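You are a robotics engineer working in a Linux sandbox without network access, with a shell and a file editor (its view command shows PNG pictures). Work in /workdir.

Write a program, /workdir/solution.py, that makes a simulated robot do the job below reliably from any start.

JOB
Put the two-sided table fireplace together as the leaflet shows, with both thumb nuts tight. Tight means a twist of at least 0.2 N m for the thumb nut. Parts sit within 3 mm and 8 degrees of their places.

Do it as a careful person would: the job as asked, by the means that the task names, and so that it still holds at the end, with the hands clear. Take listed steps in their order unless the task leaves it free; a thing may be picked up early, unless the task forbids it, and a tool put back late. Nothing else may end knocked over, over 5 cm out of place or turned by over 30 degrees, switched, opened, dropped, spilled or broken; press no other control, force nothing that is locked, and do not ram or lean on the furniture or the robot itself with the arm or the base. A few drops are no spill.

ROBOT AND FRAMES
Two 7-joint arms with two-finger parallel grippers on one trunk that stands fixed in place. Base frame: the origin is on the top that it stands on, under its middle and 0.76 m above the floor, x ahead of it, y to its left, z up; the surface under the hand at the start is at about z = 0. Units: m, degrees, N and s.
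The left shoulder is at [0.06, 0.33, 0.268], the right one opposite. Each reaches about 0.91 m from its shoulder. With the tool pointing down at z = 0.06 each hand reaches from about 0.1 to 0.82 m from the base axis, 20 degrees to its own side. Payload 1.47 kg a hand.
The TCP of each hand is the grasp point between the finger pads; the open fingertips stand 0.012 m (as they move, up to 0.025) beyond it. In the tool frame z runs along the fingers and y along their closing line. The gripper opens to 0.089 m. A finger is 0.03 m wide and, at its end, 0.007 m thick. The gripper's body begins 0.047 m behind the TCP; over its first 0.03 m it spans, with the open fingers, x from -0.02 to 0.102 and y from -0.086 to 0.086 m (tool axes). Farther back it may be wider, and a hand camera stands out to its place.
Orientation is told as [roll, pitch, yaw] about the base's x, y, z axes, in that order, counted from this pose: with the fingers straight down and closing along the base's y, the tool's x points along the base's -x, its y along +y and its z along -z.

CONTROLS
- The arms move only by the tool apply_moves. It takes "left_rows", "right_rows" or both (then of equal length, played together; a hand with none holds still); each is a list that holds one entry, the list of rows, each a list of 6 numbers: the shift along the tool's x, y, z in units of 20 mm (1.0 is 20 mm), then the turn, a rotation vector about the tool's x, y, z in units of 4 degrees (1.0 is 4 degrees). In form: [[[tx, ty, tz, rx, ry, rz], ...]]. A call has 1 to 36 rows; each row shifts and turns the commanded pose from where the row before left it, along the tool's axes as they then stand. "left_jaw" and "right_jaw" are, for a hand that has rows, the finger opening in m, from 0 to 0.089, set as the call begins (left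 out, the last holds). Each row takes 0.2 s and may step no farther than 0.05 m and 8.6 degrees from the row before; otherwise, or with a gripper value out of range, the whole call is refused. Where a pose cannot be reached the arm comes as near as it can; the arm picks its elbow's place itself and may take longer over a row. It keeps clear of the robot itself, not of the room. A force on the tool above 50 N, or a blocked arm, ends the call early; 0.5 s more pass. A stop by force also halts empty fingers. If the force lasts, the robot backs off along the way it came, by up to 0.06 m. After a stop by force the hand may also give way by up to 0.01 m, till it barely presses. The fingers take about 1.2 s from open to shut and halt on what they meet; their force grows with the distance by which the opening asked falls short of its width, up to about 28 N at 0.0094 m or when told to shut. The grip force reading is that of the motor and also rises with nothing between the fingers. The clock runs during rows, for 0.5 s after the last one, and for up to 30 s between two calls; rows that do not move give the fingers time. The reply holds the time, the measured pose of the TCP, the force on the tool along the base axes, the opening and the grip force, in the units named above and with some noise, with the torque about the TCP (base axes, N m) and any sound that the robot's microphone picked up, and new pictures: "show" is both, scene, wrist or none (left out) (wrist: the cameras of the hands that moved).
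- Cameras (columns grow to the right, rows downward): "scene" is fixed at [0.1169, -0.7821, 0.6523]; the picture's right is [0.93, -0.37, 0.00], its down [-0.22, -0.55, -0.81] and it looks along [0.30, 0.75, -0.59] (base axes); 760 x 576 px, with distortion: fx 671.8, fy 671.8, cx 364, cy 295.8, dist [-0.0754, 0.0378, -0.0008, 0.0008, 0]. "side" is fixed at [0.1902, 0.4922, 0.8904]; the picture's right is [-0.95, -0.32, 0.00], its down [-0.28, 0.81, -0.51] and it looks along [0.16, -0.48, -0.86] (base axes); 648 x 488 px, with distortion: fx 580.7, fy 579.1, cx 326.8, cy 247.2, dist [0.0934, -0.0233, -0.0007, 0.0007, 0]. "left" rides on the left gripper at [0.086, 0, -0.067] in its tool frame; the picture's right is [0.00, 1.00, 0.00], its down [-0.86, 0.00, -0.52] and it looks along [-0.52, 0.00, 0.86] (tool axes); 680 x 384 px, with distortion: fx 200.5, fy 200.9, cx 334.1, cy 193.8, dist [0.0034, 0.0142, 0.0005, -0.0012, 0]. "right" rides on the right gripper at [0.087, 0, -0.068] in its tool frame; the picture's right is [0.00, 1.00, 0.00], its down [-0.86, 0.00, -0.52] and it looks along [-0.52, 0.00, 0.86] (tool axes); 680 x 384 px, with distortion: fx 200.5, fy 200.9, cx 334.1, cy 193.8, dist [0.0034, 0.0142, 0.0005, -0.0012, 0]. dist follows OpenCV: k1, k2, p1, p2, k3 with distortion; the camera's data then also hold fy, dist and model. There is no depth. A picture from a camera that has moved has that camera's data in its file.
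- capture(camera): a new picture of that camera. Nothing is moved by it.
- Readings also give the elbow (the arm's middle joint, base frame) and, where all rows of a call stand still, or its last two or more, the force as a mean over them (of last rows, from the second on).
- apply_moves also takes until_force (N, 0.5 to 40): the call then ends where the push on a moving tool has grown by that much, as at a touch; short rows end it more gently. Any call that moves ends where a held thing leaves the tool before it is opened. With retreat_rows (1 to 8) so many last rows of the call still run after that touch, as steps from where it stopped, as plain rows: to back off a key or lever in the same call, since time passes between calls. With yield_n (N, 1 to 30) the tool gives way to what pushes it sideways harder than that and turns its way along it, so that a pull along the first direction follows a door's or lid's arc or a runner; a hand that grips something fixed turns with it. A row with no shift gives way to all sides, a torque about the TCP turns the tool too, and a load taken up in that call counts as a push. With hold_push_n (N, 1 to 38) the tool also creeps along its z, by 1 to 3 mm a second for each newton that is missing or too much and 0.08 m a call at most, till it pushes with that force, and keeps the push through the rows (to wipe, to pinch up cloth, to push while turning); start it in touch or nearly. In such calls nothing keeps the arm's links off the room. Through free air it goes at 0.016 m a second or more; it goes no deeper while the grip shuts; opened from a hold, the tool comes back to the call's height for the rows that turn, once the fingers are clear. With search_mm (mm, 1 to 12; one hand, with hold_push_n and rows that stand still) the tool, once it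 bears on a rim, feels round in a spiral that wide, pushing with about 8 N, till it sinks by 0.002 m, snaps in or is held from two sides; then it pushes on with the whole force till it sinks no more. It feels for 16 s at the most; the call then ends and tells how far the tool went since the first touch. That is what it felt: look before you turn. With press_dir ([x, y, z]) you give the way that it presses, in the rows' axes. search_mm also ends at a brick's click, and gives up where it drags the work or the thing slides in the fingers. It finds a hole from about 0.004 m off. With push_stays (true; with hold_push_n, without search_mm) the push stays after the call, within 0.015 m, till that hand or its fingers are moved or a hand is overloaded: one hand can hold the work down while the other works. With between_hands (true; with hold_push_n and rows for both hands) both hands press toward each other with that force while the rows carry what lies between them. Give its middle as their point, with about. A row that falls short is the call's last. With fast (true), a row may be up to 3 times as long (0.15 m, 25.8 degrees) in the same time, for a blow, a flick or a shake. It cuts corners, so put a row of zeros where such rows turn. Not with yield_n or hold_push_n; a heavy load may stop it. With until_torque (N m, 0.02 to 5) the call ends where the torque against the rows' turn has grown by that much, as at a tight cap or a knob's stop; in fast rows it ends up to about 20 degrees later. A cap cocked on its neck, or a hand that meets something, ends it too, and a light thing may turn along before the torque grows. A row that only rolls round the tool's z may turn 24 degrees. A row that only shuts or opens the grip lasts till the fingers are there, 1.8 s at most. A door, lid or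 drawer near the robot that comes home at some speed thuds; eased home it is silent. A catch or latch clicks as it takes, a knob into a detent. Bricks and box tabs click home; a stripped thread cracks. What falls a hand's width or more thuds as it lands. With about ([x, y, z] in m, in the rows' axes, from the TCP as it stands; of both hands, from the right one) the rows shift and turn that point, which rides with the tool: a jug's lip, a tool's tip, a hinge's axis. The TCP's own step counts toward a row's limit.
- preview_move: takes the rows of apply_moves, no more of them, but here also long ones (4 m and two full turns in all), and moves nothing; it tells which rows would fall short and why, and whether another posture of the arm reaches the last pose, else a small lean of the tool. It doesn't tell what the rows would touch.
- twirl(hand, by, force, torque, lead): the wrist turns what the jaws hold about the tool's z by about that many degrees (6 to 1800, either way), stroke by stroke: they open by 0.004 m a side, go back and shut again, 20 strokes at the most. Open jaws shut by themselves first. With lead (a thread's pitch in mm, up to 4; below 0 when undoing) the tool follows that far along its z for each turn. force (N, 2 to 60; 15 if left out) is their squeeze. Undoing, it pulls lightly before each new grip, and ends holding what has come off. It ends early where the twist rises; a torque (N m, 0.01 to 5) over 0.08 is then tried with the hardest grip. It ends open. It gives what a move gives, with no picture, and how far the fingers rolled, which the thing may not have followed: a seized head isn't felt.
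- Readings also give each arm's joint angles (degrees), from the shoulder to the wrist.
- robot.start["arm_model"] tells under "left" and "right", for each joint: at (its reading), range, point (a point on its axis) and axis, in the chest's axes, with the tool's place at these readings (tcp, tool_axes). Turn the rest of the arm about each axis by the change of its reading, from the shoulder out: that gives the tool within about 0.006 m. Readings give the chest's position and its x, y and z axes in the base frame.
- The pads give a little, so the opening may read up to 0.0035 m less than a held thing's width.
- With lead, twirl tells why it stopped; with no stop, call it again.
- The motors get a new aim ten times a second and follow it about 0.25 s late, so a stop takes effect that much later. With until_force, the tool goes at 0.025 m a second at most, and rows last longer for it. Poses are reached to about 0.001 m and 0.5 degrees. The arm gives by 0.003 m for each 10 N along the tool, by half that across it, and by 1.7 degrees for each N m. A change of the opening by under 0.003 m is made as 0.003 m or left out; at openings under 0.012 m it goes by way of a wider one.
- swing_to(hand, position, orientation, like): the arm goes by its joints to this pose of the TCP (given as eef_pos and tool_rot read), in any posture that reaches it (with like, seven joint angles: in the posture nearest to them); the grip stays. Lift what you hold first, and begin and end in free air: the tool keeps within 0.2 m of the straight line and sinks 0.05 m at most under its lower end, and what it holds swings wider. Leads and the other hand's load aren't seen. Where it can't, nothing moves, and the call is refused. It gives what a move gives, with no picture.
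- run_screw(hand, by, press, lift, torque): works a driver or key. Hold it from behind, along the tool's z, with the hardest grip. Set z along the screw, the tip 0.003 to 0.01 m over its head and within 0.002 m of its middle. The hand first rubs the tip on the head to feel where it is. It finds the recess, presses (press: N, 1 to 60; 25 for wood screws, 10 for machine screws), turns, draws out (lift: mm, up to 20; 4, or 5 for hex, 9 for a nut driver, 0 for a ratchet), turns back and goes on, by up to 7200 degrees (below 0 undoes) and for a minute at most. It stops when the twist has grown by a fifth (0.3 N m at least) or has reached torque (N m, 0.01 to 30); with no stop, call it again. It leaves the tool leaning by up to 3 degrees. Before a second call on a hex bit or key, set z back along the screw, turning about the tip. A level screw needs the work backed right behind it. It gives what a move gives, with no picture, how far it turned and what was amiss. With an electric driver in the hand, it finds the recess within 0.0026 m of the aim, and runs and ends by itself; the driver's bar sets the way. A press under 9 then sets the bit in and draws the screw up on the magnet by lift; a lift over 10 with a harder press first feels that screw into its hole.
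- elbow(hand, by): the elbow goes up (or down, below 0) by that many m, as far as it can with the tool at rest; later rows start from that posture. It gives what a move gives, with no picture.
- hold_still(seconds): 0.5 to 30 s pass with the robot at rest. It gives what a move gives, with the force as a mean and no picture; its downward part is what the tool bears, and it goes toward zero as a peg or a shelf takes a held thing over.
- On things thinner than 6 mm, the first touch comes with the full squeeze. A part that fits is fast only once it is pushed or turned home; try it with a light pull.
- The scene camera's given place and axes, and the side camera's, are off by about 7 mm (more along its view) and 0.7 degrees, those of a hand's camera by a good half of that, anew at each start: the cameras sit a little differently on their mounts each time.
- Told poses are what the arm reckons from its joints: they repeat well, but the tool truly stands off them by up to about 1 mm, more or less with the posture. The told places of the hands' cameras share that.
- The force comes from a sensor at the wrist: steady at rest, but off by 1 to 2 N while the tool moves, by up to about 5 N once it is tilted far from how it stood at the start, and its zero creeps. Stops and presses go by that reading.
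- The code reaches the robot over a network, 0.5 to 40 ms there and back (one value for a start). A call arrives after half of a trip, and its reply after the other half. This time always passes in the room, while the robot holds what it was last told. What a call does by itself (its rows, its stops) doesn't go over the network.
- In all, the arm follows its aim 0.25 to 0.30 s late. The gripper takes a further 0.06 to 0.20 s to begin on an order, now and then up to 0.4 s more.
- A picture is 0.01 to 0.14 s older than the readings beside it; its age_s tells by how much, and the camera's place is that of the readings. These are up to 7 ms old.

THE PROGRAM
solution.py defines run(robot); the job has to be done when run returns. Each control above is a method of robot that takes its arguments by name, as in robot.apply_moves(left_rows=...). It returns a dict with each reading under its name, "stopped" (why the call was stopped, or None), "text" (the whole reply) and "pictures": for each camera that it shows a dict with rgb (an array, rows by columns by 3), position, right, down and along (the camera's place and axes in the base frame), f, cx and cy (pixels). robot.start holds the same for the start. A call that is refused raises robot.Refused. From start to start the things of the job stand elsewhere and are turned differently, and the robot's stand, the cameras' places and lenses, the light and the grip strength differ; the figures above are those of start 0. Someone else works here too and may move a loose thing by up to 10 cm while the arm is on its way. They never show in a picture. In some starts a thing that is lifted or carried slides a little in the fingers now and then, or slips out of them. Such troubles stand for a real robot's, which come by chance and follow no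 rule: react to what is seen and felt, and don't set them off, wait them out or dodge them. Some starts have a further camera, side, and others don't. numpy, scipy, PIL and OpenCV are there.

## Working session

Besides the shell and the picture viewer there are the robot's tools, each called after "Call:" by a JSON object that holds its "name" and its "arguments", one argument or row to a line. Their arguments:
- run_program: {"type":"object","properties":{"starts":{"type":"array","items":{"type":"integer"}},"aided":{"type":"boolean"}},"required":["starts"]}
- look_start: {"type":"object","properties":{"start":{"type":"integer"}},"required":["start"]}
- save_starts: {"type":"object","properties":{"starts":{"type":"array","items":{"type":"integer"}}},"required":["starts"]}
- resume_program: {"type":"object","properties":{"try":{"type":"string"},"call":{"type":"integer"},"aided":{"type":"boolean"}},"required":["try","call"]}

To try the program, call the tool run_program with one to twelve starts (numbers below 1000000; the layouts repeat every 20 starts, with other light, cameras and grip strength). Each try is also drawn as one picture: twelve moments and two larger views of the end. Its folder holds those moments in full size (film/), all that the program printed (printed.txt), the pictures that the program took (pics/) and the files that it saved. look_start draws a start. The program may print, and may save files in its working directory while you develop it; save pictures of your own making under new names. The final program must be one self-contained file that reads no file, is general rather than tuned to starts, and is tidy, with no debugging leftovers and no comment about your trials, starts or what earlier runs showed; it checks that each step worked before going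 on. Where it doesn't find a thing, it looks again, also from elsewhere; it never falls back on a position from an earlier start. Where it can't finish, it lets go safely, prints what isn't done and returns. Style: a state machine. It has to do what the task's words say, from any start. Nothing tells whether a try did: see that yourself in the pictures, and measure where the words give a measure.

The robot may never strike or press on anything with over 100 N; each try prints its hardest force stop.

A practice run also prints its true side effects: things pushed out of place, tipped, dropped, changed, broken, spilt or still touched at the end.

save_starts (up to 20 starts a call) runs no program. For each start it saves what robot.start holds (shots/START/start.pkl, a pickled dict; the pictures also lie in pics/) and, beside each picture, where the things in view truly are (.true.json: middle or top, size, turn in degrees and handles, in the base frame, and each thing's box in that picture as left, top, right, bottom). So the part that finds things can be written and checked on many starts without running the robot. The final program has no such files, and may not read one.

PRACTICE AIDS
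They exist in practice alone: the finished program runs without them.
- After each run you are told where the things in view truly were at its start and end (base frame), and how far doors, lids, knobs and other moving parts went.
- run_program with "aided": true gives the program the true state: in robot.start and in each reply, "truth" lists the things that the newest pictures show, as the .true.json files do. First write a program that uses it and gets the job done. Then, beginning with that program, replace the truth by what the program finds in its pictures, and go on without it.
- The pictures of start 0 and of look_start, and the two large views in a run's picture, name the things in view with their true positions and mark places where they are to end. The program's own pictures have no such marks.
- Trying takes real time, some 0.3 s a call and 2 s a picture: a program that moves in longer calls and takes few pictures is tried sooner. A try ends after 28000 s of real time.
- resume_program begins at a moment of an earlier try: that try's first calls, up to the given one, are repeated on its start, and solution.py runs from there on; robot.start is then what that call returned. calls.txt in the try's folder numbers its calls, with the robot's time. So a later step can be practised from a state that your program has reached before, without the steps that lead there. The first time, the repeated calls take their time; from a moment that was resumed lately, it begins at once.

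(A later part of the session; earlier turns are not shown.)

```bash
cd /workdir && cat src/c_vision.py
```

```text
# ---------------------------------------------------------------------------------------------
# Seeing
# ---------------------------------------------------------------------------------------------

SURE = 0.42

Match = namedtuple("Match", "point pixel normal weight found")


class Optics:
    """What is learnt about a hand camera: its pose within its told frame, and how it shows the grey plinth."""

    def __init__(self):
        self.mount, self.grey = np.eye(4), np.full(3, 120.0)


class View:
    """One picture of a hand camera."""

    def __init__(self, picture, tool, opening, optics):
        self.tool, self.opening, self.optics = tool, opening, optics
        self.told = np.eye(4)
        axes = np.stack([picture["right"], picture["down"], picture["along"]], 1)
        self.told[:3, :3] = Rotation.from_matrix(axes).as_matrix()
        self.told[:3, 3] = picture["position"]
        self.focal = np.array([picture["f"], picture.get("fy", picture["f"])])
        self.centre = np.array([picture["cx"], picture["cy"]])
        self.lens = np.asarray(picture.get("dist", np.zeros(5)), float)
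        self.rgb = cv2.GaussianBlur(picture["rgb"].astype(np.float32), (0, 0), 0.6)
        self.size = np.array(self.rgb.shape[1::-1])
        self.slopes = [cv2.Scharr(self.rgb, -1, 1 - i, i, scale=1 / 32) for i in (0, 1)]

    @property
    def camera(self):
        return self.told @ self.optics.mount

    def project(self, points):
        local = apply(inv(self.camera), points)
        depth = np.maximum(local[..., 2], 1e-3)
        x, y = np.clip(local[..., 0] / depth, -3, 3), np.clip(local[..., 1] / depth, -3, 3)
        k1, k2, p1, p2, k3 = self.lens
        r = x * x + y * y
        scale = 1 + r * (k1 + r * (k2 + r * k3))
        bent = [x * scale + 2 * p1 * x * y + p2 * (r + 2 * x * x), y * scale + p1 * (r + 2 * y * y) + 2 * p2 * x * y]
        return np.stack(bent, -1) * self.focal + self.centre

    def clear(self, points, blockers=()):
        """Which points are in the picture, with neither the hand nor a blocker before them."""
        pixels = self.project(points)
        eye = self.camera[:3, 3]
        shown = ((pixels > 4) & (pixels < self.size - 5)).all(1)
        hand = hand_boxes(self.opening)
        solids = [(self.tool, grown(hand[hand[:, 0, 0] < 0], 0.0015))]
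        solids += [(thing.pose, grown(thing.shape.boxes, 0.001)) for thing in blockers]
        lifted = points + 0.003 * unit(eye - points)
        for frame, boxes in solids:
            back = inv(frame)
            local, source = apply(back, lifted), apply(back, eye)
            behind = hidden_by(local, source, np.array([[boxes[:, 0].min(0), boxes[:, 1].max(0)]]))
            if behind.any():
                shown[behind] &= ~hidden_by(local[behind], source, boxes)
        return shown

    def colours(self, points):
        return sample(self.rgb, self.project(points)[None])[0]

    def likeness(self, shape, colours):
        """How well colours suit a shape, from 0 to 1."""
        tone = np.log((colours + 1) / self.optics.grey)
        values = np.stack([tone.mean(-1), tone[..., 0] - tone[..., 2]], -1)
        excess = np.maximum(np.maximum(shape.colour[:, 0] - values, values - shape.colour[:, 1]), 0)
        return np.exp(-((excess / (0.2, 0.06)) ** 2).sum(-1))

    def edges(self, thing, others):
        """The visible edges of a thing: points, their pixels, image directions, dark sides and weights."""
        edges = thing.shape.edges(apply(inv(thing.pose), self.camera[:3, 3]))
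        shown = self.clear(apply(thing.pose, edges.point), [other for other in others if other is not thing])
        shown |= thing.kind == "fingers"
        point, tangent, dark, length = (field[shown] for field in edges)
        pixel = self.project(apply(thing.pose, point))
        along = (self.project(apply(thing.pose, point + 1e-4 * tangent)) - pixel) / 1e-4
        normal = unit(along)[:, ::-1] * (1, -1)
        side = np.sign(((self.project(apply(thing.pose, point + 1e-4 * dark)) - pixel) * normal).sum(1))
        return point, pixel, normal, side, length * np.linalg.norm(along, axis=1)

    def contrast(self, pixels, normal, side):
        """How clear an edge lies at pixels (edge points by tries by 2), from 0 to 1, and its raw slope."""
        tangent = normal[:, None, ::-1] * (1, -1)
        du, dv = (sum(sample(s, pixels + k * tangent) for k in (-1, 0, 1)) / 3 for s in self.slopes)
        nu, nv = normal[:, 0, None, None], normal[:, 1, None, None]
        across, along = du * nu + dv * nv, dv * nu - du * nv
        slope = np.sqrt((across ** 2).mean(2))
        strength = np.maximum(slope ** 2 - 2 * (along ** 2).mean(2), 0)
        strength *= across.sum(2) * side[:, None] <= 0
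        floor = 0.8 + 0.012 * sample(self.rgb, pixels).mean(2)
        return strength / (strength + floor ** 2), slope

    def match(self, thing, others, reach):
        """For each visible edge point, the nearest clear edge of the picture within reach (pixels)."""
        point, pixel, normal, side, weight = self.edges(thing, others)
        if not len(point):
            return Match(point, pixel, normal, weight, weight)
        steps = np.arange(-np.ceil(reach) - 1, np.ceil(reach) + 1.1, 0.5)
        clear, slope = self.contrast(pixel[:, None] + normal[:, None] * steps[:, None], normal, side)
        peak = (slope[:, 2:-2] > slope[:, 1:-3]) & (slope[:, 2:-2] >= slope[:, 3:-1])
        worth = peak * clear[:, 2:-2] * slope[:, 2:-2] ** 0.3 * np.exp(-(steps[2:-2] / reach) ** 2)
        rows, best = np.arange(len(point)), worth.argmax(1) + 2
        before, top, after = (slope[rows, best + k] for k in (-2, 0, 2))
        offset = steps[best] + np.clip(0.5 * (before - after) / np.minimum(before - 2 * top + after, -1e-6), -0.5, 0.5)
        found = clear[rows, best] * (worth.max(1) > 0)
        return Match(point, pixel + normal * offset[:, None], normal, weight, found)

    def misses(self, thing, match):
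        return ((self.project(apply(thing.pose, match.point)) - match.pixel) * match.normal).sum(1)


def sample(image, pixels):
    pixels = pixels.astype(np.float32)
    return cv2.remap(image, pixels[..., 0], pixels[..., 1], cv2.INTER_LINEAR, borderMode=cv2.BORDER_REPLICATE)


def support(thing, views, others=()):
    """The share of a thing's visible edges that the pictures bear out, and their length in pixels."""
    borne = total = 0.0
    for view in views:
        match = view.match(thing, others, 1.5)
        borne += (match.weight * match.found * np.exp(-(view.misses(thing, match) / 1.2) ** 2)).sum()
        total += match.weight.sum()
    return borne / (total + 10), total


def tint(thing, views, others=()):
    """How well the colour of a thing's visible surface suits its kind, from 0 to 1."""
    skin, marks = apply(thing.pose, thing.shape.skin), []
    for view in views:
        shown = view.clear(skin, [other for other in others if other is not thing])
        if shown.sum() > 3:
            marks.append(view.likeness(thing.shape, np.median(view.colours(skin[shown]), 0)))
    return np.mean(marks) if marks else 0.5


def merit(thing, views, others=()):
    """How surely the pictures show a thing at its pose, from 0 to 1."""
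    return support(thing, views, others)[0] * (0.4 + 0.6 * tint(thing, views, others))


def linearise(view, thing, match, reach):
    """Weighted misses of a match, and their change with a step of the thing and of the camera."""
    points = apply(thing.pose, match.point)
    pixels = view.project(points)
    push = np.stack([((view.project(points + 1e-5 * axis) - pixels) * match.normal).sum(1) for axis in (X, Y, Z)], 1)
    push /= 1e-5
    miss = ((pixels - match.pixel) * match.normal).sum(1)
    weight = np.sqrt(match.weight * match.found / (1 + (miss / (0.3 * reach)) ** 2) ** 2)

    def change(frame):
        moment = np.radians(np.cross(points - frame[:3, 3], push))
        return np.hstack([push @ frame[:3, :3], moment @ frame[:3, :3]]) * weight[:, None]

    return miss * weight, change(thing.pose), -change(view.camera)


def departure(start, frame):
    step = inv(start) @ frame
    return np.concatenate([step[:3, 3], rotvec_of(step)])


def fit(thing, views, others, slack, reaches=(3, 2, 1.5, 1.5), prior=None):
    """Move a thing onto its edges. The slack is how far it may leave the prior: x, y, z and turns."""
    prior = thing.pose if prior is None else prior
    stiffness = 1 / np.asarray(slack, float) ** 2
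    for reach in reaches:
        matches = [(view, view.match(thing, others, reach)) for view in views]
        for _ in range(2):
            normal, right = np.diag(stiffness), stiffness * departure(prior, thing.pose)
            for view, match in matches:
                miss, change, _ = linearise(view, thing, match, reach)
                normal, right = normal + change.T @ change, right + change.T @ miss
            step = -np.linalg.solve(normal, right)
            thing.pose = thing.pose @ pose(step[:3], step[3:])


def nudge(thing, view, others, reach, depth=0.0, swing=0.0):
    """Try a thing at small steps sideways, along the line of sight and in yaw; leave it where it fits best."""
    point, pixel, normal, side, weight = view.edges(thing, others)
    if len(point) < 10:
        return
    keep = slice(None, None, 1 + len(point) // 200)
    sight = apply(inv(thing.pose), view.camera[:3, 3]) - thing.shape.plane * Z
    fine = 1.2 * np.linalg.norm(sight) / view.focal[0]
    radius = np.linalg.norm(point[:, :2], axis=1).max()
    across, along, yaws = (span(half, 2 * min(int(np.ceil(half / step)), 8) + 1) for half, step in
                           ((reach, fine), (depth, fine * np.linalg.norm(sight) / radius), (swing, np.degrees(fine / radius))))
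    offsets = patch(across, across, along) @ np.array([X, Y, unit(sight)])
    best = []
    for yaw in yaws:
        points = apply(turn(z=yaw), point[keep])[:, None] + offsets
        clear, slope = view.contrast(view.project(apply(thing.pose, points)), normal[keep], side[keep])
        marks = weight[keep] @ (clear * np.minimum(slope, 20) ** 0.3)
        best.append((marks.max(), yaw, *offsets[marks.argmax()]))
    _, yaw, *offset = max(best)
    thing.pose = thing.pose @ pose(offset, (0, 0, yaw))


LEVEL = (0.02, 0.02, 0.0003, 0.1, 0.1, 20)
RESTING = (0.02, 0.02, 0.002, 0.1, 0.1, 20)
FREE = (0.02, 0.02, 0.01, 1.0, 1.0, 20)


def candidates(view, kind, floor, count):
    """Likely level poses of a kind of thing: its key edges, matched over a top view of the picture."""
    shape = SHAPES[kind]
    keys = shape.samples[shape.samples[:, 17] > 0]
    radius = np.linalg.norm(keys[:, :2], axis=1).max()
    cell = 0.003 if radius > 0.1 else 0.0015
    eye, height = view.camera[:3, 3], floor + shape.plane
    reach = 1.2 * (eye[2] - height)
    middle = eye[:2] + 0.35 * reach * unit(view.camera[:2, 2])
    xs, ys = (np.arange(c - reach, c + reach, cell) for c in middle)
    ground = np.stack([*np.meshgrid(xs, ys), np.full((len(ys), len(xs)), height)], -1)
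    colours = sample(view.rgb, view.project(ground))
    top = np.log(colours + 25)
    coarse = ground[::4, ::4]
    shown = view.clear(coarse.reshape(-1, 3)).reshape(coarse.shape[:2]).astype(np.float32)
    shown = cv2.resize(shown, top.shape[1::-1], interpolation=cv2.INTER_NEAREST)
    dx, dy = (cv2.Scharr(top, -1, 1 - i, i, scale=1 / 32) for i in (0, 1))
    scale = shown / ((dx ** 2 + dy ** 2).mean(2) + 0.02 ** 2)
    maps = [(dx ** 2 - dy ** 2).mean(2) * scale, 2 * (dx * dy).mean(2) * scale]
    maps += [-d.mean(2) * np.sqrt(scale) for d in (dx, dy)]
    maps = cv2.GaussianBlur(np.stack(maps, -1), (0, 0), 0.8)
    half = int(radius / cell) + 2
    suits = view.likeness(shape, cv2.GaussianBlur(colours, (0, 0), 1)).astype(np.float32)
    maps, suits = (cv2.copyMakeBorder(m, half, half, half, half, cv2.BORDER_CONSTANT) for m in (maps, suits))
    lengthwise = np.abs(keys[:, 3]) > 0.99
    weight = keys[:, 15] / np.sqrt(np.where(lengthwise, keys[lengthwise, 15].sum(), keys[~lengthwise, 15].sum()))
    yaws = np.arange(0, max(shape.period, 1), np.degrees(2.2 * cell / radius))
    scores = []
    for yaw in yaws:
        spin = turn(z=yaw)
        column, row = np.round(apply(spin, keys[:, :3])[:, :2] / cell).astype(int).T + half
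        (tx, ty), dark = apply(spin, keys[:, 3:6])[:, :2].T, apply(spin, keys[:, 12:15])[:, :2]
        plain = ~dark.any(1)
        pattern = np.zeros((2 * half + 1, 2 * half + 1, 4), np.float32)
        values = np.column_stack([plain * (ty ** 2 - tx ** 2), plain * -2 * tx * ty, dark])
        np.add.at(pattern, (row, column), values * weight[:, None] / weight.sum())
        column, row = np.round(apply(spin, shape.skin)[:, :2] / cell).astype(int).T + half
        skin = np.zeros(pattern.shape[:2], np.float32)
        np.add.at(skin, (row, column), 1 / len(row))
        painted = cv2.matchTemplate(suits, skin, cv2.TM_CCORR)
        scores.append(cv2.matchTemplate(maps, pattern, cv2.TM_CCORR) * (0.2 + 0.8 * painted ** 2))
    best, which = np.max(scores, 0), np.argmax(scores, 0)
    rows, columns = np.nonzero((best >= cv2.dilate(best, np.ones((13, 13)))) & (best > 0.12))
    order = np.argsort(-best[rows, columns])[:count]
    return [pose((xs[c], ys[r], floor), (0, 0, yaws[which[r, c]])) for r, c in zip(rows[order], columns[order])]


def guesses(kind, views, others, count, hints):
    """Things of a kind that some pictures of one place may show, each with the pictures."""
    found = []
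    for frame in hints + [frame for view in views for frame in candidates(view, kind, TRAY_FLOOR, count)]:
        thing = Thing(kind, frame)
        if not any(distance(frame, other.pose) < 0.003 for other, _ in found):
            fit(thing, views, others, RESTING, (4, 3, 2, 1.5))
            found.append((thing, views))
    return found


def pick_out(found, wanted, others):
    """The best guesses that do not overlap, up to the wanted number of each kind."""
    chosen, wanted = [], Counter(wanted)
    while True:
        known = others + chosen
        found = [(thing, views) for thing, views in found
                 if wanted[thing.kind] and not any(thing.overlaps(o) or o.overlaps(thing) for o in known)]
        marks = [merit(thing, views, known) for thing, views in found]
        if not marks or max(marks) < SURE:
            return chosen
        best, views = found[np.argmax(marks)]
        fit(best, views, known, RESTING)
        chosen.append(best)
        wanted[best.kind] -= 1
        found = [guess for guess, mark in zip(found, marks) if mark > SURE / 2 and guess[0] is not best]


def spot_plinth(view, frames):
    """The best fit of the plinth to one picture from some rough poses, with its support."""
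    fits = []
    for frame in frames:
        seen = Thing("plinth", frame)
        nudge(seen, view, (), 0.005, 0.018, 1.5)
        fit(seen, [view], (), FREE, (3, 3, 2, 2, 1.5))
        fits.append((support(seen, [view])[0], seen))
    return max(fits, key=lambda guess: guess[0], default=(0, None))


def calibrate(views, plinth):
    """Find a camera's optics, and the plinth, from several pictures of the plinth."""
    optics = views[0].optics
    for stage in range(3):
        matches = []
        for view in views:
            frames = [plinth.pose] if stage else candidates(view, "plinth", 0, 3)
            frames = [f @ turn(z=180 * (f[:3, 0] @ plinth.pose[:3, 0] < 0)) for f in frames]
            mark, seen = spot_plinth(view, frames)
            if mark < 0.55:
                return False
            matches.append(view.match(seen, (), 1.5))
            if not stage:
                plinth.pose = upright(seen.pose, 0)
        slack = np.concatenate([LEVEL, [0.01] * 3, [1] * 3] + [[0.0002] * 3 + [0.04] * 3] * len(views))
        for width in (60, 20, 6, 3, 2):
            normal, right = np.diag(1 / slack ** 2), np.zeros(len(slack))
            right[:6] = departure(upright(plinth.pose, 0), plinth.pose) / slack[:6] ** 2
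            for i, (view, match) in enumerate(zip(views, matches)):
                miss, by_thing, by_camera = linearise(view, plinth, match, width)
                change = np.zeros((len(miss), len(slack)))
                change[:, :6], change[:, 6:12], change[:, 12 + 6 * i:18 + 6 * i] = by_thing, by_camera, by_camera
                normal, right = normal + change.T @ change, right + change.T @ miss
            step = -np.linalg.solve(normal, right)
            plinth.pose = plinth.pose @ pose(step[:3], step[3:6])
            optics.mount = optics.mount @ pose(step[6:9], step[9:12])
    optics.grey = np.median(np.vstack([view.colours(apply(plinth.pose, plinth.shape.skin)) for view in views]), 0)
    return min(support(plinth, [view])[0] for view in views) > 0.55
```

```bash
cd /workdir && cat src/d_arm.py src/e_plan.py
```

```text
# ---------------------------------------------------------------------------------------------
# Moving
# ---------------------------------------------------------------------------------------------

FULL_OPEN = 0.089
UPPER_ARM, FOREARM, WRIST_OFFSET, WRIST_DROP = 0.2977, 0.3512, 0.076, 0.2468


class Trouble(Exception):
    """A step did not work as planned."""


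def hand_down(x, y, z, yaw):
    return pose((x, y, z), (0, 0, yaw)) @ DOWN


class Arm:
    """One arm with its gripper and camera. The aim is the pose that it was last told to take."""

    def __init__(self, robot, name):
        self.robot, self.name = robot, name
        self.side = 1 if name == "left" else -1
        self.reading = robot.start
        self.aim = self.tool
        self.optics = Optics()
        model = robot.start["arm_model"][name]
        chest = np.eye(4)
        chest[:3, :3], chest[:3, 3] = np.transpose(robot.start["chest axes"]), robot.start["chest position"]
        self.rest, self.limits = np.array(model["at"]), np.array(model["range"])
        self.points = apply(chest, model["point"])
        self.axes = unit(np.array(model["axis"]) @ chest[:3, :3].T)
        self.home = np.eye(4)
        self.home[:3, :3], self.home[:3, 3] = np.transpose(model["tool_axes"]), model["tcp"]
        self.home = chest @ self.home

    def read(self, key):
        return np.array(self.reading[f"{self.name}_{key}"])

    @property
    def tool(self):
        turned = Rotation.from_euler("xyz", self.read("tool_rot"), degrees=True)
        return pose(self.read("eef_pos"), turned.as_rotvec(degrees=True)) @ DOWN

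    @property
    def opening(self):
        return float(self.read("grip_width"))

    @property
    def load(self):
        return np.array([self.read("ft_force"), self.read("moment")])

    def forward(self, joints):
        """The tool's pose, and a point on each joint's axis with that axis."""
        frame, points, axes = np.eye(4), [], []
        for point, axis, angle in zip(self.points, self.axes, joints - self.rest):
            points.append(apply(frame, point))
            axes.append(frame[:3, :3] @ axis)
            frame = frame @ pose(point, axis * angle) @ pose(-point)
        return frame @ self.home, np.array(points), np.array(axes)

    def posture(self, tool):
        """The joints that reach a pose with the elbow straight up and room to spare, or None."""
        wrist = tool[:3, 3] - WRIST_DROP * tool[:3, 2] - self.points[0]
        out, up = np.hypot(*wrist[:2]) - WRIST_OFFSET, wrist[2]
        stretch = np.hypot(out, up)
        if out < 0.1 or not 0.13 < stretch < UPPER_ARM + FOREARM - 0.015:
            return None
        upper, fore = (np.degrees(np.arctan2(out, up) + sign * np.arccos((a * a + stretch ** 2 - b * b) / (2 * a * stretch)))
                       for sign, a, b in ((-1, UPPER_ARM, FOREARM), (1, FOREARM, UPPER_ARM)))
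        bearing = np.degrees(np.arctan2(wrist[1], wrist[0]))
        roll = (self.side * (yaw_of(tool @ DOWN) - bearing)) % 360 - 180
        joints = np.array([-self.side * bearing, upper - 10.2, 0, fore - upper + 23, 0, 167.2 - fore, roll])
        for _ in range(12):
            reached, points, axes = self.forward(joints)
            miss = np.concatenate([tool[:3, 3] - reached[:3, 3], np.radians(rotvec_of(tool @ inv(reached)))])
            if np.abs(miss).max() < 5e-4:
                joints[6] = wrap(joints[6])
                spare = np.minimum(joints - self.limits[:, 0], self.limits[:, 1] - joints)
                return joints if (spare > (5, 5, 5, 2.5, 5, 5, 6)).all() and joints[5] > 8 else None
            change = np.hstack([np.cross(axes, reached[:3, 3] - points), axes]).T * (np.arange(7) != 2)
            joints = joints + np.clip(np.degrees(np.linalg.lstsq(change, miss, rcond=None)[0]), -20, 20)
        return None

    def reaches(self, tool, height):
        """Whether the hand can take a pose, and come down to it from a height."""
        return self.posture(tool) is not None and self.posture(at_height(tool, height)) is not None

    def call(self, control, **arguments):
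        try:
            self.reading = getattr(self.robot, control)(**arguments)
        except self.robot.Refused as refusal:
            raise Trouble(f"the {self.name} arm refused a move: {refusal}") from refusal
        return self.reading.get("stopped")

    def arrived(self, stopped):
        if stopped or distance(self.tool, self.aim) > 0.004:
            self.aim = self.tool
            raise Trouble(f"the {self.name} hand did not get where it was sent ({stopped})")

    def swing(self, tool):
        """Go through free air by the joints, ending with the elbow up."""
        joints = self.posture(tool)
        if joints is None:
            raise Trouble(f"a pose is out of the {self.name} arm's reach")
        angles = Rotation.from_matrix((tool @ DOWN)[:3, :3]).as_euler("xyz", degrees=True)
        stopped = self.call("swing_to", hand=self.name, position=tool[:3, 3].tolist(), orientation=angles.tolist(),
                            like=joints.tolist())
        self.aim = tool
        self.arrived(stopped)

    def send(self, goals, step=0.04, jaw=None, still=0, **options):
        """Play straight rows through the goals in one call; returns why it stopped early, or None."""
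        rows, start = [], self.aim
        for goal in goals:
            way, spin = goal[:3, 3] - start[:3, 3], rotvec_of(inv(start) @ goal)
            count = int(max(1, np.ceil(np.linalg.norm(way) / step), np.ceil(np.linalg.norm(spin) / 8)))
            for i in range(count):
                axes = (start @ pose(rotvec=spin * i / count))[:3, :3]
                rows.append([*(way @ axes / count / 0.02), *(spin / count / 4)])
            start = goal
        options[f"{self.name}_rows"] = [np.round(rows + [[0] * 6] * still, 6).tolist()]
        if jaw is not None:
            options[f"{self.name}_jaw"] = float(np.clip(jaw, 0, FULL_OPEN))
        stopped = self.call("apply_moves", **options)
        self.aim = start
        return stopped

    def move(self, *goals, **options):
        self.arrived(self.send(goals, **options))

    def feel(self, goal, force, step=0.004):
        """Move in a straight line until something resists; tells whether it did."""
        start = self.aim
        way = goal[:3, 3] - start[:3, 3]
        stopped = self.send([goal], max(step, np.linalg.norm(way) / 35), until_force=force)
        if stopped and "as much as was asked" in stopped:
            self.aim = between(start, goal, (self.tool[:3, 3] - start[:3, 3]) @ way / (way @ way + 1e-9))
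            return True
        self.arrived(stopped)
        return False

    def ease(self, goal):
        """Move near other things, slowly enough to stop at an unforeseen touch."""
        if self.feel(goal, 4):
            raise Trouble(f"the {self.name} hand met something on its way")

    def give_way(self, tare):
        """Shift and turn with the sideways load that has grown since the tare."""
        force, moment = (self.load - tare) * (1, 1, 0)
        spin = np.clip(3 * moment, -1, 1) @ self.aim[:3, :3]
        self.move(pose(np.clip(0.00025 * force, -0.001, 0.001)) @ self.aim @ pose(rotvec=spin))

    def grip(self, opening):
        self.move(self.aim, jaw=opening)

    def rise(self, z, **options):
        if self.aim[2, 3] < z - 0.002:
            self.move(at_height(self.aim, z), **options)

    def travel(self, tool, height):
        """Go up to a safe height, across, and down to a pose."""
        self.rise(height)
        above = at_height(tool, max(height, tool[2, 3]))
        self.swing(above)
        if above[2, 3] > tool[2, 3]:
            self.ease(tool)

    def view(self, picture):
        return View(picture, self.tool, self.opening, self.optics)

    def look(self):
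        return self.view(self.robot.capture(camera=self.name)["pictures"][self.name])


# ---------------------------------------------------------------------------------------------
# The leaflet's steps, and how to take hold of their parts
# ---------------------------------------------------------------------------------------------

Step = namedtuple("Step", "kind base place entry gate")
Grasp = namedtuple("Grasp", "hold take width cost")
Plan = namedtuple("Plan", "arm part grasp spin opening")

# Long parts that go into a slot enter with one corner first; this is their half length.
CORNER_FIRST = {"burner": 0.055, "glass pane": 0.07}


def step(kind, base, place, entry, gate=None):
    """A part's pose on the thing it goes on, and how far above that it first overlaps and first fits tightly."""
    return Step(kind, base, place, entry - place[2, 3], (gate or entry) - place[2, 3])


def leaflet():
    steps = [step("burner", "plinth", shift(z=POCKET_FLOOR), PLINTH_TOP),
             step("brown log", "burner", shift(z=BURNER_TOP), PIN_TOP),
             step("white log", "burner", shift(z=BURNER_TOP + LOG_HEIGHT), PIN_TOP)]
    for level, stone in enumerate(("sandstone block", "slate block", "sandstone block")):
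        steps += [step(stone, "plinth", pose((x, 0, PLINTH_TOP + level * BLOCK_HEIGHT), (0, 0, 90)), STUD_TOP, POST_TOP)
                  for x in (POST_X, -POST_X)]
    steps += [step("glass pane", "plinth", shift(y=y, z=SLOT_FLOOR), PLINTH_TOP) for y in (SLOT_Y, -SLOT_Y)]
    hood = PLINTH_TOP + 3 * BLOCK_HEIGHT
    steps.append(step("hood", "plinth", shift(z=hood), STUD_TOP))
    return steps + [step("thumb nut", "plinth", shift(x=x, z=hood + HOOD_PLATE), STUD_TOP) for x in (POST_X, -POST_X)]


def set_down(kind, place):
    """A step that is not in the leaflet: stand a part at a place, a pane in its rack."""
    return Step(kind, None, place, *[RACK_HEIGHT * (kind == "glass pane")] * 2)


def grasps(width, yaws, tips, offset=0.0, tilt=0, roll=0, cost=0):
    """Tool poses in a part's frame, by the fingertips' height and offset and the hand's tilt.

    A roll leans the hand sideways for the taking alone: the squeeze then sets the part square to the pads.
    """
    hand = DOWN @ shift(z=-tip_depth(width))
    spots = [turn(z=yaw) @ pose((offset, 0, tips), (0, tilt, 0)) for yaw in yaws]
    return [Grasp(spot @ hand, spot @ turn(x=roll) @ hand, width, cost) for spot in spots]


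ALONG, ACROSS, ANY = (0, 180), (90, 270), range(0, 360, 20)
BLOCK_GRASPS = (grasps(0.04, ALONG, 0.018) + grasps(0.04, ALONG, 0.018, 0.012, cost=1)
                + grasps(0.04, ALONG, 0.014, 0.016, 15, cost=2) + grasps(0.056, ACROSS, 0.018, cost=1)
                + grasps(0.056, ACROSS, 0.018, 0.008, cost=2) + grasps(0.056, ACROSS, 0.014, 0.016, 15, cost=5))
LOG_GRASPS = (grasps(0.02, ALONG, 0.005, 0.024) + grasps(0.02, ALONG, 0.006, 0.012, 8, cost=1)
              + grasps(0.02, ALONG, 0.006, -0.016, 6, cost=2))
GRASPS = {
    "burner": grasps(0.034, ALONG, 0.02, 0.024),
    "brown log": LOG_GRASPS,
    "white log": LOG_GRASPS,
    "sandstone block": BLOCK_GRASPS,
    "slate block": BLOCK_GRASPS,
    "glass pane": grasps(0.006, ALONG, PANE_HEIGHT - 0.014),
    "hood": grasps(0.036, ACROSS, 0.032) + grasps(0.036, ALONG, 0.032, cost=2),
    "thumb nut": (grasps(0.026, ANY, 0.006) + grasps(0.026, ANY, 0.006, roll=8, cost=2)
                  + grasps(0.026, ANY, 0.006, roll=-8, cost=2)),
}
RELEASE_GAP = 0.008


def clearance(tool, opening, points):
    """The least distance from the hand to some points as it comes straight down to a pose, up to a centimetre."""
    boxes, least = hand_boxes(opening), 0.01
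    boxes = np.where((boxes[:, 1, 2] < -0.02)[:, None, None], boxes + np.outer((-0.004, 0.004), Y), boxes)
    bounds = np.array([[boxes[:, 0].min(0), boxes[:, 1].max(0)]])
    for height in np.arange(0, 0.16, 0.03):
        local = apply(inv(shift(z=height) @ tool), points)
        near = local[((local > bounds[0, 0] - least) & (local < bounds[0, 1] + least)).all(1)]
        if len(near):
            least = min(least, box_gap(near, boxes).min())
    return least


def tightness(gap):
    return np.inf if gap < 0.0005 else 12 * max(0.0, 1 - gap / 0.006) ** 2


def ceiling_of(things):
    """A height that is clear of some things."""
    return max(thing.solid[:, 2].max() for thing in things) + 0.025


def plans(arms, parts, target, things):
    """Every workable way to bring one of the parts to the target, with its cost. The plinth is the first thing."""
    kind, middle = parts[0].kind, things[0].pose[:3, 3]
    spins, roll = ((0, 180), 0) if SHAPES[kind].period else (range(0, 360, 40), -100)
    everything = np.vstack([thing.solid for thing in things])
    for arm, grasp in itertools.product(arms, GRASPS[kind]):
        height = ceiling_of(things) + grasp.hold[2, 3]
        places = []
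        for spin in spins:
            tool = target @ turn(z=spin) @ grasp.hold
            cost = tightness(clearance(tool, grasp.width + RELEASE_GAP, everything))
            if cost < np.inf and arm.reaches(tool, height):
                places.append((cost + abs(arm.posture(tool)[6] - roll) / 180, spin))
        for part in parts if places else ():
            tool = part.pose @ grasp.take
            if not arm.reaches(tool, height):
                continue
            around = np.vstack([thing.solid for thing in things if thing is not part])
            tight, gap = min((tightness(min(clearance(tool, grasp.width + gap, around), gap / 2)), gap)
                             for gap in (0.008, 0.012, 0.016))
            outward = tool[:3, 0] @ unit(tool[:3, 3] - middle)
            across = arm.side * (tool[1, 3] - middle[1]) < 0
            cost = grasp.cost + tight + 2 * max(outward, 0) + 3 * across + min(places)[0]
            if cost < np.inf:
                yield cost, Plan(arm, part, grasp, min(places)[1], grasp.width + gap)


def likeliest(misses, lengthwise):
    """The sideways offset that most likely lets a part in, given the offsets at which it was stopped."""
    scale = np.array([lengthwise, 1, 0])
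    spots = patch(span(0.005 * lengthwise, 1 + 50 * lengthwise), span(0.005, 51), [0])
    belief = (1 + (spots ** 2).sum(1) / 0.0013 ** 2) ** -2
    for miss in misses:
        belief *= 1 - 0.8 * np.exp(-(((spots - miss) * scale / 0.0006) ** 2).sum(1))
    return spots[cv2.GaussianBlur(belief.reshape(-1, 51), (0, 0), 1.5).argmax()]
```

```bash
cd /workdir && cat src/f_job.py src/g_run.py
```

```text
# ---------------------------------------------------------------------------------------------
# The job
# ---------------------------------------------------------------------------------------------

# Where a hand looks from: its camera's place ahead of and to its own side of the plinth, its height and yaw.
PLINTH_VIEWS = ((-0.06, -0.05, 0.21, 10), (0.0, -0.1, 0.3, 90), (0.07, 0.07, 0.21, 180))
LOOKOUTS = (((-0.04, 0.15, 0.26, 90), (0.08, 0.26, 0.26, 180)),
            ((-0.1, 0.0, 0.24, 10), (-0.02, 0.06, 0.24, 170)),
            ((0.0, 0.28, 0.3, 90), (0.0, 0.3, 0.3, 0)))
CAMERA_X = 0.086
IN_HAND = (0.003, 0.001, 0.0015, 0.05, 1.0, 0.5)
NEAR = (0.003, 0.003, 0.001, 0.05, 0.05, 1.0)
CORNER_TILT, CORNER_INSET = 5, 0.004
TIGHTENING_TORQUE = 0.35
MOST_SETBACKS = 8


class Job:
    """The state machine. Each state is a method that returns the next one."""

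    def __init__(self, robot):
        self.robot = robot
        self.arms = [Arm(robot, "left"), Arm(robot, "right")]
        self.steps = leaflet()
        self.plinth = None
        self.calibrated, self.parked = set(), set()
        self.loose, self.placed, self.racks = [], [], []
        self.doubted, self.vacated = [], []
        self.step = self.plan = self.hold = self.tare = None
        self.misses = []
        self.slack_nut = False
        self.setbacks = Counter()

    def run(self):
        state = self.find_plinth
        while state:
            state = self.attempt(state)

    def attempt(self, state):
        try:
            return state()
        except Trouble as trouble:
            print(f"{state.__name__}: {trouble}")
            if state == self.give_up:
                return self.report
            self.setbacks[self.plan and (self.plan.arm.name, id(self.plan.grasp))] += 1
            return self.recover if self.setbacks.total() <= MOST_SETBACKS else self.give_up

    # What is known

    @property
    def assembly(self):
        return [self.plinth] + self.placed

    @property
    def scenery(self):
        """The things that may hide others."""
        return self.assembly + self.loose

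    @property
    def things(self):
        return self.scenery + self.racks

    @property
    def ceiling(self):
        held = self.plan.part if self.hold is not None else None
        return ceiling_of([thing for thing in self.things if thing is not held])

    def member(self, kind):
        return next((thing for thing in self.assembly if thing.kind == kind), None)

    def place_of(self, step):
        return self.member(step.base).pose @ step.place if step.base else step.place

    @property
    def seat(self):
        """Where the part at hand is to end."""
        return self.place_of(self.step) @ turn(z=self.plan.spin)

    @property
    def corner(self):
        """The point of the part at hand that enters first."""
        return -np.sign(self.hold[0, 0]) * CORNER_FIRST.get(self.step.kind, 0) * X

    def poised(self, offset, tilted=False, yaw=0):
        """The tool pose that holds the part with its corner at an offset from its seat."""
        tilt = tilted * CORNER_TILT * np.sign(self.corner[0])
        return self.seat @ pose(self.corner + offset, (0, tilt, yaw)) @ pose(-self.corner) @ self.hold

    def offset(self, tool):
        return apply(inv(self.seat) @ tool @ inv(self.hold), self.corner) - self.corner

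    def missing(self):
        return Counter(step.kind for step in self.steps) - Counter(thing.kind for thing in self.placed + self.loose)

    def best_plan(self, parts, target, things):
        options = [(cost + 5 * self.setbacks[plan.arm.name, id(plan.grasp)], plan)
                   for cost, plan in plans(self.arms, parts, target, things)]
        return min(options, key=lambda option: option[0], default=(0, None))[1]

    # Getting about and looking

    def park(self, arm):
        """Take a hand up and out to its own side."""
        if arm.name not in self.parked:
            bearing = np.arcsin(np.clip((arm.side * self.plinth.pose[1, 3] + 0.2) / 0.33, 0, 0.8))
            x, y = arm.points[0, :2] + 0.33 * np.array([np.cos(bearing), arm.side * np.sin(bearing)])
            arm.travel(hand_down(x, y, 0.42, 90 * arm.side), self.ceiling + 0.05)
            self.parked.add(arm.name)

    def use(self, arm):
        self.park(next(other for other in self.arms if other is not arm))
        self.parked.discard(arm.name)

    def tour(self, arm, stations):
        """Pictures from those of the stations that the hand can reach."""
        self.use(arm)
        views = []
        for ahead, aside, z, yaw in stations:
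            eye = self.plinth.pose[:2, 3] + (ahead, arm.side * aside)
            tool = hand_down(*eye, max(z, self.ceiling + 0.025), arm.side * yaw) @ shift(x=-CAMERA_X)
            if arm.posture(tool) is not None:
                arm.travel(tool, self.ceiling + 0.025)
                views.append(arm.look())
        return views

    def see_assembly(self, view):
        """Fit the assembly to a picture by its topmost large part, and search for it if it is not there."""
        anchor = self.member("hood") or self.plinth
        others = [thing for thing in self.scenery if thing is not anchor]
        seen = Thing(anchor.kind, anchor.pose)
        nudge(seen, view, others, 0.004, swing=1)
        fit(seen, [view], others, NEAR)
        found = support(seen, [view], others)[0] > SURE
        for frame in () if found else candidates(view, anchor.kind, anchor.pose[2, 3], 3):
            seen.pose = frame @ turn(z=180 * (frame[:3, 0] @ anchor.pose[:3, 0] < 0))
            moved = [Thing(t.kind, seen.pose @ inv(anchor.pose) @ t.pose) for t in self.assembly if t is not anchor]
            nudge(seen, view, moved + self.loose, 0.005, swing=2)
            fit(seen, [view], moved + self.loose, LEVEL)
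            found = support(seen, [view], moved + self.loose)[0] > 0.55
            if found:
                break
        if found:
            change = seen.pose @ inv(anchor.pose)
            for thing in self.assembly:
                thing.pose = change @ thing.pose
        return found

    def see_held(self, view):
        """Measure where the part sits in the hand, allowing for a slide or a swing between the pads."""
        arm, part = self.plan.arm, self.plan.part
        axes = np.abs(self.hold[:3, :3])
        slack = np.concatenate([axes @ IN_HAND[:3], axes @ IN_HAND[3:]])
        best = 0
        for swing, reach in ((0, 0.002), (0, 0.008), (5, 0.008), (-5, 0.008), (11, 0.008), (-11, 0.008)):
            seen = Thing(part.kind, arm.tool @ turn(y=swing) @ inv(self.hold))
            nudge(seen, view, (), reach, reach - 0.002)
            fit(seen, [view], (), slack)
            mark = support(seen, [view])[0]
            if mark > best + 0.05:
                best, part.pose = mark, seen.pose
            if best > 0.7:
                break
        if best < SURE:
            raise Trouble(f"the {part.kind} is not seen in the hand")
        self.hold = inv(part.pose) @ arm.tool

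    # States: finding things

    def find_plinth(self):
        """Find the plinth roughly, in the first pictures or else from above the table."""
        for ahead in (None, 0.3, 0.4, 0.5):
            found = []
            for arm in self.arms:
                if ahead:
                    arm.travel(hand_down(ahead, 0.15 * arm.side, 0.36, 0), 0.3)
                view = arm.look()
                found.append(spot_plinth(view, candidates(view, "plinth", 0, 3)))
            mark, seen = max(found, key=lambda guess: guess[0])
            if mark > 0.55:
                self.plinth = Thing("plinth", upright(seen.pose, 0) @ turn(z=180 * (seen.pose[0, 1] < 0)))
                return self.learn_optics
        raise Trouble("the plinth is not found")

    def learn_optics(self):
        for arm in self.arms:
            if arm.name not in self.calibrated:
                aside = 0.02 * self.setbacks.total() * np.array([0, -1, 0.5, 0])
                arm.optics = Optics()
                views = self.tour(arm, PLINTH_VIEWS + aside)
                if len(views) < 2 or not calibrate(views, self.plinth):
                    raise Trouble("the plinth is not seen clearly")
                self.calibrated.add(arm.name)
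        return self.survey

    def survey(self):
        """Find the loose parts afresh, looking from more places as long as some are missing."""
        wanted = Counter(step.kind for step in self.steps[len(self.placed):])
        known, found = list(self.loose), []
        for stations in LOOKOUTS:
            for arm in sorted(self.arms, key=lambda arm: arm.name in self.parked):
                views = self.tour(arm, stations)
                for kind, count in wanted.items() if views else ():
                    hints = [thing.pose for thing in known if thing.kind == kind]
                    found += guesses(kind, views, self.assembly, count + 3, hints)
            found = [guess for guess in found if not any(guess[0].resembles(thing) for thing in self.doubted)]
            self.loose = pick_out(found, wanted, self.assembly)
            if not self.missing():
                break
        self.doubted = []
        self.racks += [Thing("rack", thing.pose) for thing in self.loose if thing.kind == "glass pane"]
        return self.choose

    # States: taking a part

    def choose(self):
        if len(self.placed) == len(self.steps):
            return self.finish
        self.step, self.plan = self.steps[len(self.placed)], None
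        parts = [thing for thing in self.loose if thing.kind == self.step.kind]
        if not parts:
            raise Trouble(f"no {self.step.kind} is found")
        if self.step.kind == "hood":
            covered = self.things + [Thing("hood", self.place_of(self.step))]
            covered = [thing for thing in covered if thing not in parts]
            for nut, step in zip([thing for thing in self.loose if thing.kind == "thumb nut"], self.steps[-2:]):
                if not self.best_plan([nut], self.place_of(step), covered) and self.plan_relay([nut], step, covered):
                    return self.approach
        self.plan = self.best_plan(parts, self.place_of(self.step), self.things)
        if not self.plan and not self.plan_relay(parts, self.step, self.things):
            raise Trouble(f"no way to take the {self.step.kind} is clear")
        return self.approach

    def plan_relay(self, parts, step, later):
        """Plan to move one of the parts to a free place from which it can go on to its seat."""
        front = self.plinth.pose[:3, 3] * (1, 1, 0) - 0.14 * X
        places = self.vacated + [pose(front + y * Y, (0, 0, yaw)) for y in (0, 0.08, -0.08) for yaw in (90, 0)]
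        for place in places:
            moved = Thing(step.kind, place)
            if any(moved.crowds(thing) for thing in self.things):
                continue
            if self.best_plan([moved], self.place_of(step), later):
                self.plan = self.best_plan(parts, place, self.things)
                if self.plan:
                    self.step = set_down(step.kind, place)
                    return True
        return False

    def approach(self):
        """Look at the part from above and from close by, with the fingers opened for it."""
        arm, part, grasp, _, opening = self.plan
        self.use(arm)
        arm.travel(at_height(part.pose @ grasp.take, self.ceiling + 0.025), self.ceiling + 0.025)
        views = [arm.look()]
        nudge(part, views[0], self.scenery, 0.006, swing=3)
        self.confirm(views)
        take = part.pose @ grasp.take
        arm.move(at_height(take, arm.aim[2, 3]), jaw=opening)
        arm.ease(at_height(take, part.solid[:, 2].max() + 0.012 + tip_depth(opening)))
        self.confirm(views + [arm.look()])
        return self.grasp

    def confirm(self, views):
        part = self.plan.part
        fit(part, views, self.scenery, NEAR)
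        if support(part, views[-1:], self.scenery)[0] < SURE:
            self.doubted.append(part)
            raise Trouble(f"the {part.kind} is not where it was seen")

    def grasp(self):
        arm, part, grasp = self.plan[:3]
        take = part.pose @ grasp.take
        arm.move(at_height(take, arm.aim[2, 3]))
        if arm.feel(take, 3, 0.003) and arm.tool[2, 3] > take[2, 3] + 0.003:
            raise Trouble(f"the fingers do not get down to the {part.kind}")
        arm.grip(0)
        if abs(arm.opening - grasp.width + 0.0005) > 0.003:
            raise Trouble(f"the fingers did not close on the {part.kind}")
        self.hold = shift(z=arm.tool[2, 3] - take[2, 3]) @ grasp.hold
        self.vacated.insert(0, upright(part.pose))
        self.misses = []
        return self.carry

    # States: placing it

    def carry(self):
        """Lift the part and bring it to where the camera sees both it and its seat."""
        arm = self.plan.arm
        height = self.ceiling + self.hold[2, 3]
        if arm.aim[2, 3] < height - 0.02:
            arm.move(shift(z=0.02) @ arm.aim, step=0.005)
        above = at_height(self.seat @ self.hold, height)
        sights = [pose(-back * unit(above[:3, 0] * (1, 1, 0))) @ above for back in (0.06, 0.04, 0.02)]
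        arm.travel(next((sight for sight in sights if arm.posture(sight) is not None), above), height)
        return self.align

    def align(self):
        """Measure the part in the hand and its seat, from aside and again just above the entry."""
        arm, step = self.plan.arm, self.step
        views = [arm.look()]
        self.see_held(views[0])
        if step.base:
            if not self.see_assembly(views[0]):
                raise Trouble("the assembly is not where it was seen")
            fit(self.member(step.base), views, self.scenery, NEAR)
        around = np.vstack([thing.solid for thing in self.things if thing is not self.plan.part])
        if step.base and clearance(self.poised(0), arm.opening, around) < -0.002:
            raise Trouble(f"the {step.kind} sits badly in the hand")
        arm.move(at_height(self.poised(0), arm.aim[2, 3]), step=0.02)
        arm.ease(self.poised((step.entry + 0.01) * Z))
        views.append(arm.look())
        self.see_held(views[1])
        if step.base:
            fit(self.member(step.base), views, self.scenery, NEAR)
        self.tare = arm.load
        if not step.gate:
            return self.lower
        return self.start_thread if step.kind == "thumb nut" else self.enter

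    def enter(self):
        """Dab at the likeliest spots until the part slips in."""
        arm, step = self.plan.arm, self.step
        inset = -CORNER_INSET * np.sign(self.corner)
        level, margin = step.gate, 0.005
        arm.move(self.poised(inset + (step.entry + 0.01) * Z, True))
        if step.entry > step.gate:
            arm.ease(self.poised((level + margin) * Z))
        for _ in range(16):
            spot = inset + likeliest([apply(inv(self.seat), miss) for miss in self.misses], not inset.any())
            above = self.poised(spot + (level + margin) * Z, True)
            arm.move(at_height(arm.aim, above[2, 3]), above)
            if not arm.feel(self.poised(spot + (level - max(margin, 0.004)) * Z, True), 1.5, 0.0006):
                return self.level_off if inset.any() else self.lower
            touch = self.offset(arm.tool)
            self.misses.append(apply(self.seat, touch))
            level, margin = touch[2], 0.0015
        raise Trouble(f"the {step.kind} does not go in")

    def level_off(self):
        """With one corner in the slot, slide to the slot's end and let the other corner down."""
        arm = self.plan.arm
        along = np.sign(self.corner)
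        for force in (1, 1.5, 2.5):
            arm.feel(self.poised(self.offset(arm.aim) + 0.01 * along, True), force, 0.0005)
            tilted = arm.aim
            if not arm.feel(self.poised(self.offset(tilted) - 0.003 * Z), 3, 0.001):
                return self.lower
            arm.move(tilted)
        raise Trouble(f"the {self.step.kind} does not go in at both ends")

    def lower(self):
        """Take the part down until it rests on its seat, giving way where it binds."""
        arm = self.plan.arm
        seat, last = self.poised(0)[2, 3], np.inf
        for force in (2.5, 3.5, 5, 6, 7, 8, 9, 10):
            near = arm.aim[2, 3] < seat + 0.006
            if near or not arm.feel(at_height(arm.aim, seat + 0.004), force, 0.003):
                if not arm.feel(at_height(arm.aim, seat - 0.009), force, 0.001):
                    raise Trouble(f"the {self.step.kind} meets no seat")
            short = arm.tool[2, 3] - seat
            if short < 0.002 or last - 0.0005 < short < 0.005:
                return self.release
            last = short
            arm.give_way(self.tare)
        raise Trouble(f"the {self.step.kind} binds on its way down")

    def start_thread(self):
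        """Set the nut on its stud and turn it, until a light pull shows that the thread has taken."""
        arm, level = self.plan.arm, self.step.gate
        for _ in range(4):
            spot = likeliest([apply(inv(self.seat), miss) / 2 for miss in self.misses], True) * 2
            arm.move(self.poised(spot + (level + 0.005) * Z))
            if arm.feel(self.poised(spot + (level - 0.005) * Z), 2, 0.0006):
                touch = self.offset(arm.aim)
                helix = [self.poised(touch - (0.0007 + THREAD_PITCH * angle / 360) * Z, yaw=-angle)
                         for angle in np.arange(0, 200, 7.5)]
                arm.move(*helix, until_torque=0.15)
                if arm.feel(shift(z=0.004) @ arm.aim, 4, 0.0003):
                    return self.release
                arm.move(self.poised(spot + (level + 0.005) * Z, yaw=-100))
            self.misses.append(apply(self.seat, spot))
        raise Trouble("the thumb nut does not take the thread")

    def release(self):
        arm, part, grasp = self.plan[:3]
        arm.grip(grasp.width + RELEASE_GAP)
        threaded = self.step.base and part.kind == "thumb nut"
        part.pose, self.hold = self.seat, None
        if self.step.base:
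            self.loose.remove(part)
            self.placed.append(part)
        if threaded:
            self.slack_nut = True
            return self.tighten
        return self.verify

    def tighten(self):
        """Run the nut down its stud and tighten it."""
        arm, nut = self.plan.arm, self.plan.part
        for _ in range(6):
            grip = at_height(upright(arm.aim @ DOWN), 0) @ DOWN
            grip[:3, 3] = nut.pose[:3, 3] + (self.plan.grasp.hold[2, 3] + 0.003) * Z
            arm.move(at_height(grip, arm.aim[2, 3]))
            arm.ease(grip)
            stopped = arm.call("twirl", hand=arm.name, by=1800, force=20, torque=TIGHTENING_TORQUE,
                               lead=1000 * THREAD_PITCH)
            arm.aim = arm.tool
            if stopped and "torque asked" in stopped:
                self.slack_nut = False
                return self.verify
        raise Trouble("the thumb nut does not get tight")

    def verify(self):
        """Draw the hand back and see that the part is at its place."""
        arm, part = self.plan.arm, self.plan.part
        arm.ease(shift(z=0.03) @ arm.aim)
        arm.rise(self.ceiling + 0.025)
        view = arm.look()
        seen = Thing(part.kind, part.pose)
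        others = [thing for thing in self.scenery if thing is not part]
        nudge(seen, view, others, 0.004)
        fit(seen, [view], others, NEAR)
        self.robot.note("verify", support(seen, [view], others), departure(part.pose, seen.pose))
        if self.step.base:
            self.setbacks.clear()
        return self.choose

    # States: setbacks and the end

    def recover(self):
        """Get the hand clear, then go on from what is still certain."""
        if len(self.calibrated) < len(self.arms):
            return self.find_plinth
        if not self.plan:
            return self.survey
        arm, part, grasp = self.plan[:3]
        if self.hold is not None and arm.opening < grasp.width - 0.004:
            self.hold = None
        if self.hold is None:
            arm.grip(min(arm.opening, grasp.width) + RELEASE_GAP)
        height = self.ceiling + (0.025 if self.hold is None else self.hold[2, 3])
        if arm.aim[2, 3] < height - 0.002 and arm.feel(at_height(arm.aim, height), 12):
            arm.give_way(np.zeros((2, 3)) if self.tare is None else self.tare)
            raise Trouble("the hand is caught")
        if self.slack_nut:
            return self.tighten
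        if self.hold is None:
            return self.survey
        if self.setbacks[arm.name, id(grasp)] % 3 == 0 and self.step.base:
            self.put_back()
        return self.carry

    def put_back(self):
        self.step = set_down(self.plan.part.kind, self.vacated[0])
        self.plan, self.misses = self.plan._replace(spin=0), []

    def give_up(self):
        """Stand a part that is still in the hand on whatever lies under it, and get the hands clear."""
        if self.hold is not None:
            arm = self.plan.arm
            self.put_back()
            self.carry()
            arm.move(at_height(self.poised(0), arm.aim[2, 3]))
            arm.feel(self.poised(-0.01 * Z), 3)
            self.release()
        return self.finish if self.plinth else self.report

    def finish(self):
        for arm in self.arms:
            self.park(arm)
        return self.report

    def report(self):
        left = [f"place the {step.kind}" for step in self.steps[len(self.placed):]]
        left = ["tighten the thumb nut"] * self.slack_nut + left
        print("Not done: " + ", ".join(left) if left else "The fireplace is put together and both nuts are tight.")


def run(robot):
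    Job(robot).run()
```

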